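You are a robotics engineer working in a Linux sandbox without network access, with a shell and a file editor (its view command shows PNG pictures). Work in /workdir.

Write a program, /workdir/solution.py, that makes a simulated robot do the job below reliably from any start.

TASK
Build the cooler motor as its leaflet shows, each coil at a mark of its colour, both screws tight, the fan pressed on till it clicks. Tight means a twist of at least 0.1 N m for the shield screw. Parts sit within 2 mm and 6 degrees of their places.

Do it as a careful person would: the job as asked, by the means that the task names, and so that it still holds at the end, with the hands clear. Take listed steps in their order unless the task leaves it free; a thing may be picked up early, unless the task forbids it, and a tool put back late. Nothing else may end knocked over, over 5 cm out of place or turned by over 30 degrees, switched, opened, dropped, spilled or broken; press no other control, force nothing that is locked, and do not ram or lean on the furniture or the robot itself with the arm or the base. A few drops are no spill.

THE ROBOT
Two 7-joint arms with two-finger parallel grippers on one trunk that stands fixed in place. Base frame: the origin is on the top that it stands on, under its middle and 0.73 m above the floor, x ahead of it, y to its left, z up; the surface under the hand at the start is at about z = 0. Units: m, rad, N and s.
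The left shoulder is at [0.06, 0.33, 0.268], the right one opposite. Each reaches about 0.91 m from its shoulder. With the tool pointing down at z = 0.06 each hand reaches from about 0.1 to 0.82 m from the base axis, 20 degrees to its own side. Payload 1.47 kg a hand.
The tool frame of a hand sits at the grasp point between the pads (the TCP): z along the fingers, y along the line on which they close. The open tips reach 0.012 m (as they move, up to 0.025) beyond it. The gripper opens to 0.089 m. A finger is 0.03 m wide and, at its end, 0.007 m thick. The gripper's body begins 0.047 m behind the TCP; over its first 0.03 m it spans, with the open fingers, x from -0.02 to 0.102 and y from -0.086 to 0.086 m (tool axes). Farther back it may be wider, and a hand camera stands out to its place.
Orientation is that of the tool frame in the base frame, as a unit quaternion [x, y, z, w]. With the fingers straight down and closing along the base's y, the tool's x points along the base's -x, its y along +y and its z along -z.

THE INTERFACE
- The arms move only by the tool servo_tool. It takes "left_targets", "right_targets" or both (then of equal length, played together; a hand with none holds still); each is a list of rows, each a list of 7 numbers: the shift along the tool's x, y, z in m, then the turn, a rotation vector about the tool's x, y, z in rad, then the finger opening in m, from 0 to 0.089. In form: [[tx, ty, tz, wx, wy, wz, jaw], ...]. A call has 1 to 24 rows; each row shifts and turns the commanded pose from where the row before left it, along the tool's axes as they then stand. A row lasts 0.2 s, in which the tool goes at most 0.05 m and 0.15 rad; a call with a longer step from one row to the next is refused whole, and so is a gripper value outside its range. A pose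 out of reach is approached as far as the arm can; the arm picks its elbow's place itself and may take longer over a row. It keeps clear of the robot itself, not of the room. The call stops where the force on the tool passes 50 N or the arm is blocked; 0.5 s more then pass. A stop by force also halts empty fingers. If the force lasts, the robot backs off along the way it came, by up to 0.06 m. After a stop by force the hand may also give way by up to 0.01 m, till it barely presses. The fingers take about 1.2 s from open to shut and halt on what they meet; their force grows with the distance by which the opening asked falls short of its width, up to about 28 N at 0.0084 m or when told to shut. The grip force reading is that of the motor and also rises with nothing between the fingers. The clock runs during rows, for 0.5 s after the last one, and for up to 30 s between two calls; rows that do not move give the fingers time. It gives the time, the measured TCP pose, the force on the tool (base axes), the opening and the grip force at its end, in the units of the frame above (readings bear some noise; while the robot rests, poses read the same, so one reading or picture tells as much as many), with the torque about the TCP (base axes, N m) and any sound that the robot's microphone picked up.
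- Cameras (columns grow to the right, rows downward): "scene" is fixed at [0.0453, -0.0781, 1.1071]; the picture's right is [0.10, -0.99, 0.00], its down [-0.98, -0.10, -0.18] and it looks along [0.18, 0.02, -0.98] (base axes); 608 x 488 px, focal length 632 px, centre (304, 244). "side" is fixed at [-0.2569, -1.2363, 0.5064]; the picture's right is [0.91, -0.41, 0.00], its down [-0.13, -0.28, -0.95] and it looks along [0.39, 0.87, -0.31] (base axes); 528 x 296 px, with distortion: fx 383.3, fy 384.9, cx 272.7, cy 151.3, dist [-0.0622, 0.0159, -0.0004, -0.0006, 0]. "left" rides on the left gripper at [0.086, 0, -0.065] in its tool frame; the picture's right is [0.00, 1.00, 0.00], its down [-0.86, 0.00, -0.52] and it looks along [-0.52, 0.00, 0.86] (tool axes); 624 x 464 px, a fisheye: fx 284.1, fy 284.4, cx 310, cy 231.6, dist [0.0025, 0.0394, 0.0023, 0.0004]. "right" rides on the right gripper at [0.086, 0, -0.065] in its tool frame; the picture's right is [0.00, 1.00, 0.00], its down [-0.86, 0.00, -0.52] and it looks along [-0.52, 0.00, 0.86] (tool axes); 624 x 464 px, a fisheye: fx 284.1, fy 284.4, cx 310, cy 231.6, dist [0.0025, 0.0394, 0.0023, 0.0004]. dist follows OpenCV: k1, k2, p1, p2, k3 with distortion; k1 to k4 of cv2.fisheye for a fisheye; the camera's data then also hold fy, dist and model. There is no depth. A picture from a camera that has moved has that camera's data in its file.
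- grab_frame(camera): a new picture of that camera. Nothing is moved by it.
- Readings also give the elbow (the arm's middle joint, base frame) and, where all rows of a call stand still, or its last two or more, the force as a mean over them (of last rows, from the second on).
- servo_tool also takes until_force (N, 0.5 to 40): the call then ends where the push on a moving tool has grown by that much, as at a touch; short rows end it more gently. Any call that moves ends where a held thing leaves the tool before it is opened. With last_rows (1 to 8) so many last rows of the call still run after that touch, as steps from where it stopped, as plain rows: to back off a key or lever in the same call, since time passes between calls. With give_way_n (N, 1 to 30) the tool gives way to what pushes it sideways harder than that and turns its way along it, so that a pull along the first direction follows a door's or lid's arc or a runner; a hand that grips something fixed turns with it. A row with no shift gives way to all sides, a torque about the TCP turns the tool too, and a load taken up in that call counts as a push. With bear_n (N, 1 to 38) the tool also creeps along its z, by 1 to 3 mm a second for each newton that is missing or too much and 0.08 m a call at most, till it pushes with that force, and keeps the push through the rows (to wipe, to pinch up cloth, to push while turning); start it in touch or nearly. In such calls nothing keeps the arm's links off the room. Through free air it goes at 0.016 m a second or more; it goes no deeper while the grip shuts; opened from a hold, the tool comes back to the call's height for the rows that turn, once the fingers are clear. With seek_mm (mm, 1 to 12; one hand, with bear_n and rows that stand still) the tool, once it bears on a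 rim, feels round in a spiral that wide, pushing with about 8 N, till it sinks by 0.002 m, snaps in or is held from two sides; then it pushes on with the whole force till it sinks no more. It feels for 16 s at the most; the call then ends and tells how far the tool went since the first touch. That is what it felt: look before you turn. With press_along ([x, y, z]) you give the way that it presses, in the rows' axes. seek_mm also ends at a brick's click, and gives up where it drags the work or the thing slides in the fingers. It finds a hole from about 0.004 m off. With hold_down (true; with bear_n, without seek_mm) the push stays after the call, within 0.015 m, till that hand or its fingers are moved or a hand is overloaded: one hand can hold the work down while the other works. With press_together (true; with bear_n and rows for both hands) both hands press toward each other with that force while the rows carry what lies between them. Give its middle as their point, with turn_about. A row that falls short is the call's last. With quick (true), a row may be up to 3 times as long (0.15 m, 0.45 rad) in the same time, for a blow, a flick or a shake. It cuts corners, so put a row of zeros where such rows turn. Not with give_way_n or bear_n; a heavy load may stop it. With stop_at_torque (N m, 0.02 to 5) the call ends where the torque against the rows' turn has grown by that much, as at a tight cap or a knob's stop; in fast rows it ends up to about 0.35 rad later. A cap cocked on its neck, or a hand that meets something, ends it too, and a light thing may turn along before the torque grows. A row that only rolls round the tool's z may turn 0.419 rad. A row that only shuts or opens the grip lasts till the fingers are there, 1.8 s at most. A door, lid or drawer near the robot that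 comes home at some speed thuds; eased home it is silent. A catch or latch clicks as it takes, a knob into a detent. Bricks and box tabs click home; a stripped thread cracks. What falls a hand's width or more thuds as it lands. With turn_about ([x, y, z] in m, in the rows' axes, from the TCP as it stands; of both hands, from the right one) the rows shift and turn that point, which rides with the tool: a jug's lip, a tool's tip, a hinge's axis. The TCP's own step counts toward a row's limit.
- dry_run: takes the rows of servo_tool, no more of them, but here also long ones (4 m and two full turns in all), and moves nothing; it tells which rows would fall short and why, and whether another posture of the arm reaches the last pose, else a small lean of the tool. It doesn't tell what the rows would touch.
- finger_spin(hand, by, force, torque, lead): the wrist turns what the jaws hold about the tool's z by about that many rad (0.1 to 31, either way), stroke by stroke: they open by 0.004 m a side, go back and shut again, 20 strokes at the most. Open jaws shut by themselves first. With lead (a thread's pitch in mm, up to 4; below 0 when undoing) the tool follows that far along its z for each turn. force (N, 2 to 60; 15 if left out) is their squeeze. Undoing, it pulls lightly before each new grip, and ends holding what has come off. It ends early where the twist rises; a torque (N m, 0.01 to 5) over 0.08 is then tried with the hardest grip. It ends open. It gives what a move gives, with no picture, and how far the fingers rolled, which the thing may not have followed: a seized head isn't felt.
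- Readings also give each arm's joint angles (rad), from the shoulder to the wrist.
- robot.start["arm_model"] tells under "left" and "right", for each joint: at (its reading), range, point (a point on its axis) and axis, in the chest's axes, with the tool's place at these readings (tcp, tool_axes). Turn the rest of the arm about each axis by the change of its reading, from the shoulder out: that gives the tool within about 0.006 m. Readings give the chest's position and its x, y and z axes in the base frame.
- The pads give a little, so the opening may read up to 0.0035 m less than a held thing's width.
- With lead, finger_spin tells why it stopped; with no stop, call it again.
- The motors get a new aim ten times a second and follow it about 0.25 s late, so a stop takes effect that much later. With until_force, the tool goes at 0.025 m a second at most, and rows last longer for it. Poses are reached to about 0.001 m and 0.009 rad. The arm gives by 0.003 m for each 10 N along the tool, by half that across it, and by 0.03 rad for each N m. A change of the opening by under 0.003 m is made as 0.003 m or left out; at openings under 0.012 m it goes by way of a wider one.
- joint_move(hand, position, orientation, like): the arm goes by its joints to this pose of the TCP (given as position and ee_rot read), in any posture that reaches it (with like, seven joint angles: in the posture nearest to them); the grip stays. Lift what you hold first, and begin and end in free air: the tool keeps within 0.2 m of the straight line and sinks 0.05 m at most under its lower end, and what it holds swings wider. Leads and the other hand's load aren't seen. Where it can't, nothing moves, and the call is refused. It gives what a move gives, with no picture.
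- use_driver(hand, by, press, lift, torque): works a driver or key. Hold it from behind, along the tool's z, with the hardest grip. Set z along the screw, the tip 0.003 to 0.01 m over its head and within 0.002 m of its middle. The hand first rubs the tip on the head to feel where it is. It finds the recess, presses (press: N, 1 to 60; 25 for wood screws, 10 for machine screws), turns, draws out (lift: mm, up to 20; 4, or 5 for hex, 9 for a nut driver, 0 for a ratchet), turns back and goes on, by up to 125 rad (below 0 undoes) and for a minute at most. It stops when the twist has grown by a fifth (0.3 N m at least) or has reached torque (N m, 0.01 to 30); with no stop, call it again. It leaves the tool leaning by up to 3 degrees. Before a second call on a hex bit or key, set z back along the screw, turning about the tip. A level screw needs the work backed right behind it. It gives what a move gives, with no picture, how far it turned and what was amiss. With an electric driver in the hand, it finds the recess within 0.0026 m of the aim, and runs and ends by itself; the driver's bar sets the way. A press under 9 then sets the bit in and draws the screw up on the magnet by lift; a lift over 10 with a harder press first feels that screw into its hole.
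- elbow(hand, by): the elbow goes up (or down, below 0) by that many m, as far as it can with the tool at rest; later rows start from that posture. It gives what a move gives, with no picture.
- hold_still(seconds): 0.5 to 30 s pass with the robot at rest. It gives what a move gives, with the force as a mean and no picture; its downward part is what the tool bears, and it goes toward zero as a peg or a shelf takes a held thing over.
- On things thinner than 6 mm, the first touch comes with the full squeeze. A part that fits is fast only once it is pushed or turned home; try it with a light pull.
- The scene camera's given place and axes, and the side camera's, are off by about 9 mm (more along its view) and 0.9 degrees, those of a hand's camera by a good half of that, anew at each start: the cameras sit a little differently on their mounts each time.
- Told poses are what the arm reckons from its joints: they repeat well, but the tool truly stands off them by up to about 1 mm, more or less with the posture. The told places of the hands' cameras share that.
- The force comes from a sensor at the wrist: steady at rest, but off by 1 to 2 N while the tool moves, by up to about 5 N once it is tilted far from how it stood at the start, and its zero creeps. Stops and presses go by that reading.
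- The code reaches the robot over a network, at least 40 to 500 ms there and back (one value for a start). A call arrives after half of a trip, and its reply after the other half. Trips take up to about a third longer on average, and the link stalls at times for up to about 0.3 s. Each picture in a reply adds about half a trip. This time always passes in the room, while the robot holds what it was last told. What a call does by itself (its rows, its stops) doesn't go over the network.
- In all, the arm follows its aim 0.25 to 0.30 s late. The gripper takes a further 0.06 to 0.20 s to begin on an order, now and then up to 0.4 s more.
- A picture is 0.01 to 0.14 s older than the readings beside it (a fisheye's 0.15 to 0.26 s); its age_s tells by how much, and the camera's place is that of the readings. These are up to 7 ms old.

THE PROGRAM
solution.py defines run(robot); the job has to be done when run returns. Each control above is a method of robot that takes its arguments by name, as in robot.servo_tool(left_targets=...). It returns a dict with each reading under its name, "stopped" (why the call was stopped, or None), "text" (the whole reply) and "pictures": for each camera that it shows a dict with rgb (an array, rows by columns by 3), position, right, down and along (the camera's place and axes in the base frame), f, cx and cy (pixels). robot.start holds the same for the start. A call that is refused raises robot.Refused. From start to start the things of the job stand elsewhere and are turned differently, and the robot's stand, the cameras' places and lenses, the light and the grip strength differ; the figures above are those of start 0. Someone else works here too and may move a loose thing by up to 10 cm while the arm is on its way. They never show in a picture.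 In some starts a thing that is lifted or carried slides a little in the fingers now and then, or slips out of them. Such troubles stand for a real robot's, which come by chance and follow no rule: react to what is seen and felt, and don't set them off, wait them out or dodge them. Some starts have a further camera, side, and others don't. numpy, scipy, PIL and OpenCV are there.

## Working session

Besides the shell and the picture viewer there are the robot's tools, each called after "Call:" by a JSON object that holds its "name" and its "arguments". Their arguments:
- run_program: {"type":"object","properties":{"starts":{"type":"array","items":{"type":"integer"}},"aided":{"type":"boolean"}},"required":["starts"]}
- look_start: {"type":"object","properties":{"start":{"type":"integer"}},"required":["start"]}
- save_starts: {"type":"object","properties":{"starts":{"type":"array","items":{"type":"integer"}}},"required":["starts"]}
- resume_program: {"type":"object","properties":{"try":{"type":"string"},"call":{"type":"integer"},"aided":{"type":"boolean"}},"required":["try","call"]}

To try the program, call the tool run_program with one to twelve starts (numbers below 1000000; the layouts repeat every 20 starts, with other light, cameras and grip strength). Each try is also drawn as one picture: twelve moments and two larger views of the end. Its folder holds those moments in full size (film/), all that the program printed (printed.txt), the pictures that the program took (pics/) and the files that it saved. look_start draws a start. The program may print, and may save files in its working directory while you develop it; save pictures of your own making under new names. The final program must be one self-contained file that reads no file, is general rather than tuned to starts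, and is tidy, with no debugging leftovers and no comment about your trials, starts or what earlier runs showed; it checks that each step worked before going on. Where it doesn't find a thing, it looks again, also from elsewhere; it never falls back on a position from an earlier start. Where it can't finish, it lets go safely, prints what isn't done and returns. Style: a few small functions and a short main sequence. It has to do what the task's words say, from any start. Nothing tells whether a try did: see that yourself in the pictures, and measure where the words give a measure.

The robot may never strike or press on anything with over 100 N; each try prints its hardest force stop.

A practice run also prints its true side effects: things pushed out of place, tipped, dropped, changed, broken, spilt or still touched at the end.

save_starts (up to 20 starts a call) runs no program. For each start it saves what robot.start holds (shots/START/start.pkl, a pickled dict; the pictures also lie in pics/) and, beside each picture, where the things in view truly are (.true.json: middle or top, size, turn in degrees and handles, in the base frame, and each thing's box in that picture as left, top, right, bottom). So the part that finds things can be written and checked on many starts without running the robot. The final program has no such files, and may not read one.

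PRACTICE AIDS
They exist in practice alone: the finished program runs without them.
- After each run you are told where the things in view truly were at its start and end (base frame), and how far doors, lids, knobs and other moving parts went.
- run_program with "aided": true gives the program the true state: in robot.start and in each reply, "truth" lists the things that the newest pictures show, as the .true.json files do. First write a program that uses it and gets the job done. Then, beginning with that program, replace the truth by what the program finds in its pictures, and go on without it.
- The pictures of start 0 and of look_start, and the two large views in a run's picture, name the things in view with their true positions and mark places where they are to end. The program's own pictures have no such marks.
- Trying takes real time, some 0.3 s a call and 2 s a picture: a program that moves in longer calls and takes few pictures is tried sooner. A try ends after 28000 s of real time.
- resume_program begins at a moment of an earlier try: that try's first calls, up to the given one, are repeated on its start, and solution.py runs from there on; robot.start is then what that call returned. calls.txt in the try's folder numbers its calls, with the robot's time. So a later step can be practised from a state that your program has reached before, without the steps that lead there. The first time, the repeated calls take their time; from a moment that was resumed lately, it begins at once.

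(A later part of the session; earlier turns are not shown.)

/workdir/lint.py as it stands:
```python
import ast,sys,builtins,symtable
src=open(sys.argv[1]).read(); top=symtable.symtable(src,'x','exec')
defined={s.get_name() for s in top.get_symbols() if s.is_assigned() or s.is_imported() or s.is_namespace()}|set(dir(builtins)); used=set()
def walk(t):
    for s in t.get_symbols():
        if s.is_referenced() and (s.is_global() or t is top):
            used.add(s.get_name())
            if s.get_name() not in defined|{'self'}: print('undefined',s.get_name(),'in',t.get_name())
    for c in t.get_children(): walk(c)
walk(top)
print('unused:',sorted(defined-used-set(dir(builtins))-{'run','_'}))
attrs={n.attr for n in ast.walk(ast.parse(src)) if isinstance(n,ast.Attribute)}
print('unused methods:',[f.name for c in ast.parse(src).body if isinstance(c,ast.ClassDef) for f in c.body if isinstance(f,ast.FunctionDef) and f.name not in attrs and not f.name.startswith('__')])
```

```bash
cd /workdir && wc -l src/*.py && cat mk.sh build.sh && ls | head -200 | tr '\n' ' '
```

```text
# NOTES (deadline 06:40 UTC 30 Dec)
Leaflet: 1 housing; 2 washer in pocket; 3 bearing; 4 4x red coils; 5 4x yellow; 6 rotor (long shaft up); 7 spacer; 8 bearing; 9 shield; 10 2 screws; 11 slinger; 12 fan.
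Layouts: rotor tilted 31deg in layout 10, lying (over the driver) in 16; shield elsewhere in 3, 18.
servo_tool gives no pictures. call ~0.5s real, picture 0.7 s real. tools: xlib.py (dev Arm class), mont.py (montage), tl.py (truth tables)
Rows are relative to persistent COMMANDED pose (track it myself). Fingertip reach beyond TCP: gap .089:.0124 .07:.0186 .05:.0226 .036:.0244 <=.026:.025
J7 dead zone = camera facing own arm base; use joint_move(like=canonical q3=0 IK; Kin class in xlib). cam.py = View class + BA on housing marks (start0 left cam delta ~[-.0023 .0052 -.0107 .005 -.0014 -.0061] cam frame)
Housing start0 centre (.355,-.089) marks r=.0527 z~.0406. Screws: phillips pan heads. washer/bearings on pedestals w/ pegs. pm.py = montage of pkl snaps
Motion: deadband 1mm/0.009rad (aim updates only when cmd differs by that), then lands with ~0.3mm random error. joint_move is absolute (within .3mm).
Coil (frame: truth centre, +x=tenon, truth yaw): shoe x -12.7..-9.6 (+-7.5, z8..32); white plate x -9.5..-8.1 (+-9.7); tape top z40 x -5.6..4.9 (halfwidth 10.5..12.9); copper back x=7.3; tenon to x=13.3 halfwidth 2.9->5.1 z8..32
Housing: top z40, octagon inner r43.5, outer 55, slot mouth +-3.9, back r49.0 +-5.8, marks r50.3..54.8 +-6.1, bosses r66 OD15 top z40, pocket r13.3 chamfer to 14.4
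WORKED (aided): washer: tips z13, grip, touch floor (z10) over pocket, open -> seats at z5..7. coil: radial grip tips z33 offset -1mm (gap reads .0165), TCP at r=.0341, lower to TCP z .075, open to .024 -> falls to z10..50 (centre r=.035).
Housing is LOOSE (slides at ~9N). Canonical posture can't reach r<~0.2 from own base (q4 limit), max r~0.72.
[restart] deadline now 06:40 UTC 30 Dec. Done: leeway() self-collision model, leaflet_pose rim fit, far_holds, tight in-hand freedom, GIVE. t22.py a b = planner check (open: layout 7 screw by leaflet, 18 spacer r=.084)
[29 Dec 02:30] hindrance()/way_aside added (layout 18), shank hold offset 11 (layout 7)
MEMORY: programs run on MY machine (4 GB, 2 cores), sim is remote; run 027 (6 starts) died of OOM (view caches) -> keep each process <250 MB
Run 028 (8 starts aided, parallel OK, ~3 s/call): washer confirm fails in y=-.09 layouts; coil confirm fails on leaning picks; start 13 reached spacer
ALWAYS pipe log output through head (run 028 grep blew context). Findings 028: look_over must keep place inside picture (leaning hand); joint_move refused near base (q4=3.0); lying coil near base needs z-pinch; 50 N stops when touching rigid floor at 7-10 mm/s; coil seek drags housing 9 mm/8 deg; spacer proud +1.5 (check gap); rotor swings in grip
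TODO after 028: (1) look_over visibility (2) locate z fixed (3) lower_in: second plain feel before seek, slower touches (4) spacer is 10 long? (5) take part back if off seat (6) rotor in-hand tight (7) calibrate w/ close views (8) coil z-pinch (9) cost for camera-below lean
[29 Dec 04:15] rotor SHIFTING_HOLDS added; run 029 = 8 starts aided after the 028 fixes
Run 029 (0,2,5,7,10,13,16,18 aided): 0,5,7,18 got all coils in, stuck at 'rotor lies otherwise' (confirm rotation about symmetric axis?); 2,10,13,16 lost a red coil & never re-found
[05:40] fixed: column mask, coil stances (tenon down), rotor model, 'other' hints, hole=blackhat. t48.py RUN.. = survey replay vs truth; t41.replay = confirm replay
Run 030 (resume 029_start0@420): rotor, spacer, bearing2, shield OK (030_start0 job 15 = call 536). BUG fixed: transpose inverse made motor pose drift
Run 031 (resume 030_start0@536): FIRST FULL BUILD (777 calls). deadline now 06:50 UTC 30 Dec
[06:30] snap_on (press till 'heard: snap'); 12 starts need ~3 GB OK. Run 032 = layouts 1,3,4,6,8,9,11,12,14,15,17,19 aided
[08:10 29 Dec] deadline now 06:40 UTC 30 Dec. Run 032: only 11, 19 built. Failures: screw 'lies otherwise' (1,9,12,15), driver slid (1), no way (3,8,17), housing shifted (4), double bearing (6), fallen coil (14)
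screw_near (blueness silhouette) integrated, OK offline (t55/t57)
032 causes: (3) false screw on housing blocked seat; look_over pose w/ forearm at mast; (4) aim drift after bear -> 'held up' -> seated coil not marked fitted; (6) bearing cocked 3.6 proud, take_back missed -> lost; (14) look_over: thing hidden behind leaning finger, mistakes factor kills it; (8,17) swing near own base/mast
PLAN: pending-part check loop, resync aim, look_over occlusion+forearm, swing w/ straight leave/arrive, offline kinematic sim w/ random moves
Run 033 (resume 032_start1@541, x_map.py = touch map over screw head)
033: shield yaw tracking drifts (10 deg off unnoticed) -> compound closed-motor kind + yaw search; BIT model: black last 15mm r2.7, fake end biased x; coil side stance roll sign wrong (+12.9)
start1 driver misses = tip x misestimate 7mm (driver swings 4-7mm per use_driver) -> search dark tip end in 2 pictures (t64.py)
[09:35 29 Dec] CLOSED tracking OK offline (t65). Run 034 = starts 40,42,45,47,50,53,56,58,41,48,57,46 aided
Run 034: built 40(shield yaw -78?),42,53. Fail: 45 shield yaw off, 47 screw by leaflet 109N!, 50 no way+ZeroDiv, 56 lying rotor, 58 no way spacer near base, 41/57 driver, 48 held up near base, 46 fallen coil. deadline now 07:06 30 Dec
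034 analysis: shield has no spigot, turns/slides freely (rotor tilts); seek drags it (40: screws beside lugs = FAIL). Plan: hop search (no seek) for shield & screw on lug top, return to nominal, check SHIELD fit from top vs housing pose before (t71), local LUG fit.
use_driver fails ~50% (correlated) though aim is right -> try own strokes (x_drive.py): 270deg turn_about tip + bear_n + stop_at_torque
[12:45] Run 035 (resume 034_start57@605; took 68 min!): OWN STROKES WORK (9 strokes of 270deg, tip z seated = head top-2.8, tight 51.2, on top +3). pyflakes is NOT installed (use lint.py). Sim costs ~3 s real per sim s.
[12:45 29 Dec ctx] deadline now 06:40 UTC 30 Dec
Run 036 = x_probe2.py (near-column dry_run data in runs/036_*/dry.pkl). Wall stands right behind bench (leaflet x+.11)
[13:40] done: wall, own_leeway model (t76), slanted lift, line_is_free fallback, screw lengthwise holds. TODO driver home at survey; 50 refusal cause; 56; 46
   178 src/a_geometry.py
   140 src/b_things.py
   346 src/c_vision.py
   201 src/d_arm.py
   205 src/e_bench.py
   281 src/f_moves.py
   224 src/g_handling.py
   182 src/h_fitting.py
   183 src/i_driving.py
    43 src/z_main.py
  1983 total
#!/bin/sh
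# mk.sh ["python settings"]  -> development solution.py
cd /workdir; ./build.sh; cat lib.py xdev.py > solution.py; echo "$1" >> solution.py; python lint.py lib.py; python -c "import ast;ast.parse(open('solution.py').read())"
#!/bin/sh
cd /workdir; cat src/[a-z]_*.py > lib.py
NOTES.md build.sh cache_020_start13.pkl cache_020_start16.pkl cache_020_start2.pkl cache_020_start3.pkl cache_021_start0.pkl cam.py dev.py dry_all.pkl dry_pts.pkl dry_pts2.pkl dry_pts3.pkl dry_pts4.pkl e1.py e10.py e11.py e12.py e2.py e3.py e4.py e5.py e6.py e7.py e8.py e9.py e_1.py ed.py lg.py lib.py lint.py mk.sh mont.py o1.txt o2.txt off.pkl old_e_arm.py p1.py p2.py p3.py pics pm.py runs screws.pkl shots solution.py src start0 t1.py t10.py t11.py t12.py t13.py t14.py t15.py t16.py t17.py t18.py t19.py t2.py t20.py t21.py t22.py t23.py t24.py t25.py t26.py t27.py t28.py t29.py t3.py t30.py t31.py t32.py t33.py t34.py t35.py t36.py t37.py t38.py t39.py t4.py t40.py t41.py t42.py t43.py t44.py t45.py t46.py t47.py t48.py t49.py t5.py t50.py t51.py t52.py t53.py t54.py t55.py t56.py t57.py t58.py t59.py t6.py t60.py t61.py t62.py t63.py t64.py t65.py t66.py t67.py t68.py t69.py t7.py t70.py t71.py t72.py t73.py t74.py t75.py t76.py t77.py t78.py t79.py t8.py t80.py t80b.py t81.py t9.py tints.pkl tints2.pkl tl.py top.txt v watch.sh x1.py x2.py x_collect.py x_drive.py x_map.py x_probe.py x_probe2.py xdev.py xlib.py 
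```

```bash
cd /workdir && cat src/a_geometry.py src/b_things.py
```

```text
"""Builds the cooler motor of the leaflet with two arms and their hand cameras."""
import re
from contextlib import suppress
from dataclasses import dataclass
from functools import lru_cache
from itertools import islice, product

import cv2
import numpy as np
from numpy.linalg import inv as inverse
from scipy.optimize import least_squares
from scipy.spatial import ConvexHull
from scipy.spatial.transform import Rotation

MM, DOWN = 0.001, np.array([0, 0, -1.0])


# ---------------------------------------------------------------- poses (4 x 4) and solids

def pose(axes=np.eye(3), place=(0, 0, 0)):
    matrix = np.eye(4)
    matrix[:3, :3], matrix[:3, 3] = axes, place
    return matrix


def shift(x=0.0, y=0.0, z=0.0):
    return pose(place=(x, y, z))


def turn(axis, degrees):
    return pose(Rotation.from_euler(axis, degrees, degrees=True).as_matrix())


def carried(at, points):
    return np.asarray(points) @ at[:3, :3].T + at[:3, 3]


def nudged(at, step):
    """The pose moved by step[:3] and turned about its own origin by step[3:], in base axes."""
    return pose(Rotation.from_rotvec(step[3:]).as_matrix() @ at[:3, :3], at[:3, 3] + step[:3])


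def step_between(start, end):
    return np.r_[end[:3, 3] - start[:3, 3], Rotation.from_matrix(end[:3, :3] @ start[:3, :3].T).as_rotvec()]


def length(vector):
    return float(np.linalg.norm(vector))


def unit(vector):
    return vector / np.linalg.norm(vector, axis=-1, keepdims=True)


def heading(vector):
    return float(np.degrees(np.arctan2(vector[1], vector[0])))


def apart(first, second):
    """The level distance between two poses."""
    return length(first[:2, 3] - second[:2, 3])


def level_distance(poses, points, place):
    """For each pose: how near these points of it come to the plumb line through a place."""
    return np.linalg.norm(poses[:, :2, :3] @ np.transpose(points) + poses[:, :2, 3:] - place[:2, None], axis=1).min(1)


class Solid:
    """A convex body of one colour, from its corners in mm."""

    def __init__(self, corners, colour, smooth=False):
        self.corners, self.colour, self.smooth = np.array(corners, float) * MM, colour, smooth
        planes = np.unique(ConvexHull(self.corners).equations.round(6), axis=0).astype(np.float32)
        self.normals, self.offsets = planes[:, :3], planes[:, 3]
        self.centre = self.corners.mean(0)
        self.radius = np.linalg.norm(self.corners - self.centre, axis=1).max()
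        axis = np.abs(self.normals).argmax(1)
        self.sides = 2 * axis + (self.normals[np.arange(len(axis)), axis] > 0)
        if smooth:
            self.sides[axis < 2] = 0

    def placed(self, at):
        return Solid(carried(at, self.corners) / MM, self.colour, self.smooth)


def rod(colour, z, radius, top_radius=None, x=0.0, y=0.0):
    """An upright cylinder or cone."""
    count = 16 if radius < 10 else 24 if radius < 30 else 48
    angles = np.arange(count) * 2 * np.pi / count
    return Solid([(x + r * np.cos(a), y + r * np.sin(a), height) for a in angles
                  for r, height in zip((radius, top_radius or radius), z)], colour, smooth=True)


def slab(colour, x, y, z, far_y=None):
    """A box, whose width may change along x."""
    return Solid([(a, b, c) for a, ys in zip(x, (y, far_y or y)) for b in ys for c in z], colour)


def prism(colour, outline, z):
    return Solid([(x, y, height) for x, y in outline for height in z], colour)


def tube(start, end, radius):
    """A cylinder round the line between two points in m, reaching a little past both."""
    axes = Rotation.align_vectors([end - start], [(0, 0, 1)])[0].as_matrix()
    return rod("any", (-0.6 * radius, length(end - start) / MM + 0.6 * radius), radius).placed(pose(axes, start))


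def both(half):
    return -half, half


def cast(solids, at, eye, rays):
    """For each unit ray: the distance to the first face met, and that face's number (-1 for none)."""
    eye, rays = carried(inverse(at), eye), (rays @ at[:3, :3]).astype(np.float32)
    depth, face = np.full(len(rays), np.inf, np.float32), np.full(len(rays), -1)
    for solid, number in zip(solids, np.cumsum([0] + [len(solid.sides) for solid in solids])):
        towards = (solid.centre - eye).astype(np.float32)
        near = np.flatnonzero(towards @ towards - (rays @ towards) ** 2 < solid.radius ** 2)
        slope = solid.normals @ rays[near].T
        reach = -(solid.offsets + solid.normals @ eye.astype(np.float32))[:, None] / (slope + 1e-12)
        entering = np.where(slope < 0, reach, -np.inf)
        first = entering.max(0)
        hit = (first > 0) & (first < np.where(slope > 0, reach, np.inf).min(0)) & (first < depth[near])
        depth[near[hit]] = first[hit]
        face[near[hit]] = number + entering[:, hit].argmax(0)
    return depth, face


def clearance(solids, at, points, enough=0.03):
    """How far the points keep off the solids, up to `enough`; below 0 where one is inside."""
    points, least = carried(inverse(at), points), enough
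    for solid in solids:
        near = points[np.linalg.norm(points - solid.centre, axis=1) < solid.radius + least]
        if len(near):
            least = min(least, float((near @ solid.normals.T + solid.offsets).max(1).min()))
    return least


def skin(solids, spacing):
    """Points all over the solids' surfaces."""
    points = []
    for solid in solids:
        for a, b, c in solid.corners[ConvexHull(solid.corners).simplices]:
            count = int(max(length(b - a), length(c - a), length(c - b)) / spacing) + 2
            u, v = np.mgrid[:count, :count].reshape(2, -1, 1) / (count - 1)
            points.append((a + u * (b - a) + v * (c - a))[(u + v)[:, 0] < 1.001])
    points = np.concatenate(points)
    return points[np.unique((points / spacing * 1.5).round(), axis=0, return_index=True)[1]]


def finger_reach(gap):
    """How far the fingertips stand beyond the TCP at this opening."""
    return float(np.interp(gap, [0.026, 0.036, 0.05, 0.07, 0.089], [0.025, 0.0244, 0.0226, 0.0186, 0.0124]))


@lru_cache(maxsize=None)
def gripper(gap_mm):
    """The gripper in its tool frame: two tips, two fingers, two links, body, box, wrist, camera."""
    half, tip = gap_mm / 2, finger_reach(gap_mm * MM) / MM
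    sides = (1, -1)
    return ([slab("tool", both(15), (s * half, s * (half + 7)), (tip - 11, tip)) for s in sides]
            + [slab("tool", both(15), (s * half, s * (half + 12.5)), (tip - 47, tip - 11)) for s in sides]
            + [Solid([(x, s * y, z) for x in both(13) for y, z in (
                (half + 2, tip - 40), (half + 22, tip - 33), (50 + 0.38 * gap_mm, -42),
                (50 + 0.38 * gap_mm, -68), (8, -68))], "tool") for s in sides]
            + [Solid([(s * x, y, z) for s in sides for y in both(52)
                      for x, z in ((22, -47), (35, -62), (35, -155))], "tool"),
               slab("tool", (-52, -30), both(18), (-112, -75)),
               rod("tool", (-250, -155), 46),
               slab("tool", (30, 108), both(18), (-110, -47))])


@lru_cache(maxsize=None)
def gripper_skin(gap_mm):
    solids = gripper(gap_mm)
    return np.concatenate([skin(solids[:4], 0.004), skin(solids[4:], 0.012)])


# ---------------------------------------------------------------- the things of the job (sizes in mm)

@dataclass(eq=False)
class Kind:
    """A shape about its own middle, the ways it can rest (a tilt, and turns to try), the turns that leave it
    looking the same, its telltale colour and the size of the spot that has it, and how many of it there are."""
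    name: str
    solids: list
    stances: list = ()
    twins: list = (np.eye(4),)
    key: str = "any"
    spot: float = 8
    count: int = 1

    def __post_init__(self):
        self.corners = np.concatenate([solid.corners for solid in self.solids])
        self.radius = np.linalg.norm(self.corners, axis=1).max()
        self.skins = [skin([solid], 0.03) if solid.radius > 0.06 else solid.corners for solid in self.solids]
        self.normals = np.concatenate([solid.normals for solid in self.solids])
        faces = [(solid.colour, side) for solid in self.solids for side in solid.sides]
        self.colours = np.array([colour for colour, _ in faces] + ["none"])
        self.regions = np.array([faces.index(face) for face in faces] + [-1])

    def foot(self, at):
        return carried(at, self.corners)[:, 2].min()

    def resting(self, at, floor=0.0):
        """The pose, lowered or raised till the shape stands on a floor of that height."""
        return shift(z=floor - self.foot(at)) @ at

    def poses(self, place, floor=0.0, stance=0):
        tilt, angles = self.stances[stance]
        return [self.resting(shift(*place) @ turn("z", angle) @ tilt, floor) for angle in angles]

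    def stance_of(self, at):
        return int(np.argmax([max((at @ twin)[2, :3] @ tilt[2, :3] for twin in self.twins) for tilt, _ in self.stances]))

    def nearest_twin(self, at, wanted):
        return max((at @ twin for twin in self.twins), key=lambda twin: (twin * wanted)[:3, :3].sum())


def ring(colour, radius, half, bore, bore_colour="hole"):
    return [rod(colour, both(half), radius), rod(bore_colour, both(half + 0.02), bore)]


def coil(tape):
    return [slab("iron", (-12.7, -9.6), both(7.5), both(12)),
            slab("white", (-9.5, -8.1), both(9.7), both(17.5)),
            slab("copper", (-8.1, 7.3), both(9.4), both(18.8), both(12.4)),
            slab(tape, (-5.6, 4.9), both(10.5), both(20), both(12.9)),
            slab("iron", (7.3, 13.3), both(2.9), both(12), both(5.1))]


def around(solid, angles):
    return [solid.placed(turn("z", angle)) for angle in angles]


def turns(step, span=360):
    return range(0, span, step)


def twins(step, flips=(0,)):
    return [turn("z", angle) @ turn("x", flip) for angle in turns(step) for flip in flips]


UPRIGHT, LYING = np.eye(4), turn("y", 90)
RING_STANCES, RING_TWINS = [(UPRIGHT, [0]), (LYING, turns(20, 180))], twins(15, (0, 180))
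COIL_STANCES = [(UPRIGHT, turns(15)), (turn("y", -90), turns(15, 180)), (turn("y", 90), turns(15, 180)),
                *[(turn("x", 90) @ turn("z", roll), turns(15)) for roll in (12.9, -129.4)]]
ON_ITS_SIDE = 3  # the last of these in which a coil is set down
MARK_RADIUS, MARK_HEIGHT, LUG_RADIUS, COIL_RADIUS, PEG_HEIGHT = 0.0527, 0.0422, 0.066, 0.035, 0.014

WASHER = Kind("washer", ring("blue", 13, 1, 7.7, "any"), RING_STANCES[:1], RING_TWINS, "blue")
BEARING = Kind("bearing", [rod("steel", both(4), 13), rod("seal", both(4.01), 11), rod("steel", both(4.02), 6.8),
                           rod("hole", both(4.03), 5.2)], RING_STANCES, RING_TWINS, "seal", 7, 2)
RED_COIL = Kind("red coil", coil("red"), COIL_STANCES, twins(360, (0, 180)), "red", 8, 4)
YELLOW_COIL = Kind("yellow coil", coil("yellow"), COIL_STANCES, twins(360, (0, 180)), "yellow", 8, 4)
ROTOR = Kind("rotor", [rod("core", (-32.5, -6.5), 21.8), rod("grey", (-34.2, -4.8), 20), rod("steel", (-42.2, 26.8), 5),
                       rod("steel", (26.8, 42.2), 4)],
             [(UPRIGHT, [0]), (turn("y", 28), turns(20)), (LYING, turns(15))], twins(15), "grey", 12)
SPACER = Kind("spacer", ring("brass", 8, 4.5, 5.2), RING_STANCES, RING_TWINS, "brass", 5)
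SHIELD = Kind("shield", [rod("teal", (-13, 0), 56), rod("teal", (0, 5), 56, 19), rod("teal", (5, 13), 19),
                         rod("hole", (13, 13.02), 6)]
              + [solid for y in both(66) for solid in (rod("teal", (-13, -5), 7.5, y=y),
                                                       rod("any", (-5, -4.98), 3.4, y=y))]
              + [slab("teal", both(5), both(66), (-13, -5.05))], [(UPRIGHT, turns(6, 180))], twins(180), "teal", 30)
CLOSED = Kind("closed motor", [*SHIELD.solids[:3], rod("other", (-55, -13), 54.8), slab("other", both(5), both(66), (-55, -5.05))]
              + [solid for y in both(66) for solid in (rod("other", (-55, -5), 7.5, y=y), rod("any", (-5, 2), 5, y=y))],
              key="teal", spot=10)  # in the shield's frame
LUG = Kind("lug", [rod("teal", (-6, 2), 7.5), rod("hole", (2, 2.02), 3.5)])  # in the frame of a screw dropped into it
SCREW = Kind("screw", [rod("screw", (8, 12), 5.5), rod("screw", (-12, 8), 3)],
             [(turn("y", 81), turns(9)), (turn("y", 180), [0])], twins(15), "screw", 5, 2)
SLINGER = Kind("slinger", ring("black", 13, 3, 4, "any"), RING_STANCES, RING_TWINS, "black")
FAN = Kind("fan", [rod("cream", both(10), 12), rod("any", both(10.02), 4.2)]
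           + around(prism("cream", [(x, s * y) for x, y in ((11, 4.5), (33, 12), (42, 6.5)) for s in (1, -1)], (-6, -3)),
                    turns(60)),
           [(UPRIGHT, turns(10, 60))], twins(60), "cream", 20)
DRIVER = Kind("driver", [rod("red", (-102, -96), 10, 14.5), rod("red", (-96, -85), 14.5, 16), rod("black", (-85, -50), 16),
                         rod("black", (-50, -23), 16, 12.5), rod("red", (-23, 0), 12.5), rod("any", (0, 87), 2.6),
                         rod("black", (87, 98.5), 2.7), rod("black", (98.5, 102), 2.7, 0.7)],
              [(turn("y", 93.7), turns(6))], twins(90), "black", 12)
HOUSING = Kind("housing", [rod("teal", (-21, -16), 55)] + [rod("teal", both(21), 7.5, y=y) for y in both(66)]
               + around(slab("teal", (13.6, 50), both(5.7), (-16, -11), both(20.8)), turns(45))
               + [solid for s in (1, -1) for solid in around(prism("stator", [
                   (43.5, s * 3.9), (43.5, s * 18), (50.8, s * 21), (53.1, s * 14.4), (54.5, s * 7.7)], (-11, 21)), turns(45))]
               + around(slab("stator", (49, 54.8), both(7.7), (-11, 21)), turns(45))
               + around(slab("red", (50.3, 54.8), both(6.1), (21, 21.2)), turns(90))
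               + around(slab("yellow", (50.3, 54.8), both(6.1), (21, 21.2)), (45, 135, 225, 315)),
               [(UPRIGHT, turns(6, 180))], twins(180), "teal", 25)
BLOCK = Kind("block", [slab("brown", both(25), both(75), both(7.5)), slab("any", both(11), both(97), (-7.5, -3))],
             [(UPRIGHT, turns(6, 180))], twins(180), "brown", 25)
RAIL = Kind("rail", [slab("laden", both(17.5), both(85), both(4)), slab("tab", both(11), both(107), (-4, 0.5)),
                     slab("laden", both(9), both(71), (4, 10))], [(UPRIGHT, turns(6, 180))], twins(180), "brown", 25)
LEAFLET = Kind("leaflet", [Solid([(x, y, z) for y in both(210) for x, z in ((-97, -132), (97, -132), (58, 133))],
                                 "card"), slab("any", both(105), both(215), (-132, -131))], [(UPRIGHT, range(-40, 41, 4))], key="card", spot=80)
TIP = np.array([0, 0, 0.102])
BIT = Kind("driver's bit", [solid.placed(shift(*-TIP)) for solid in DRIVER.solids[-3:]])
BIT.radius = 0.012  # only its end is looked at
POST = Kind("post", [rod("any", (0, 45), 52), slab("any", (-40, 62), both(30), (45, 125)), rod("any", (125, 600), 22)])
COLUMN = Kind("arm's column", [rod("any", (0, 12), 65), rod("any", (12, 300), 50),
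                               rod("any", (0, 40), 35, x=-75)])


@dataclass(eq=False)
class Thing:
    kind: Kind
    at: np.ndarray
    score: float = 0.0
    fitted: bool = False  # a part of the motor by now
    tried: tuple = ()  # tool poses from which it was reached for

    @property
    def place(self):
        return self.at[:3, 3]

    @property
    def top(self):
        return carried(self.at, self.kind.corners)[:, 2].max()
```

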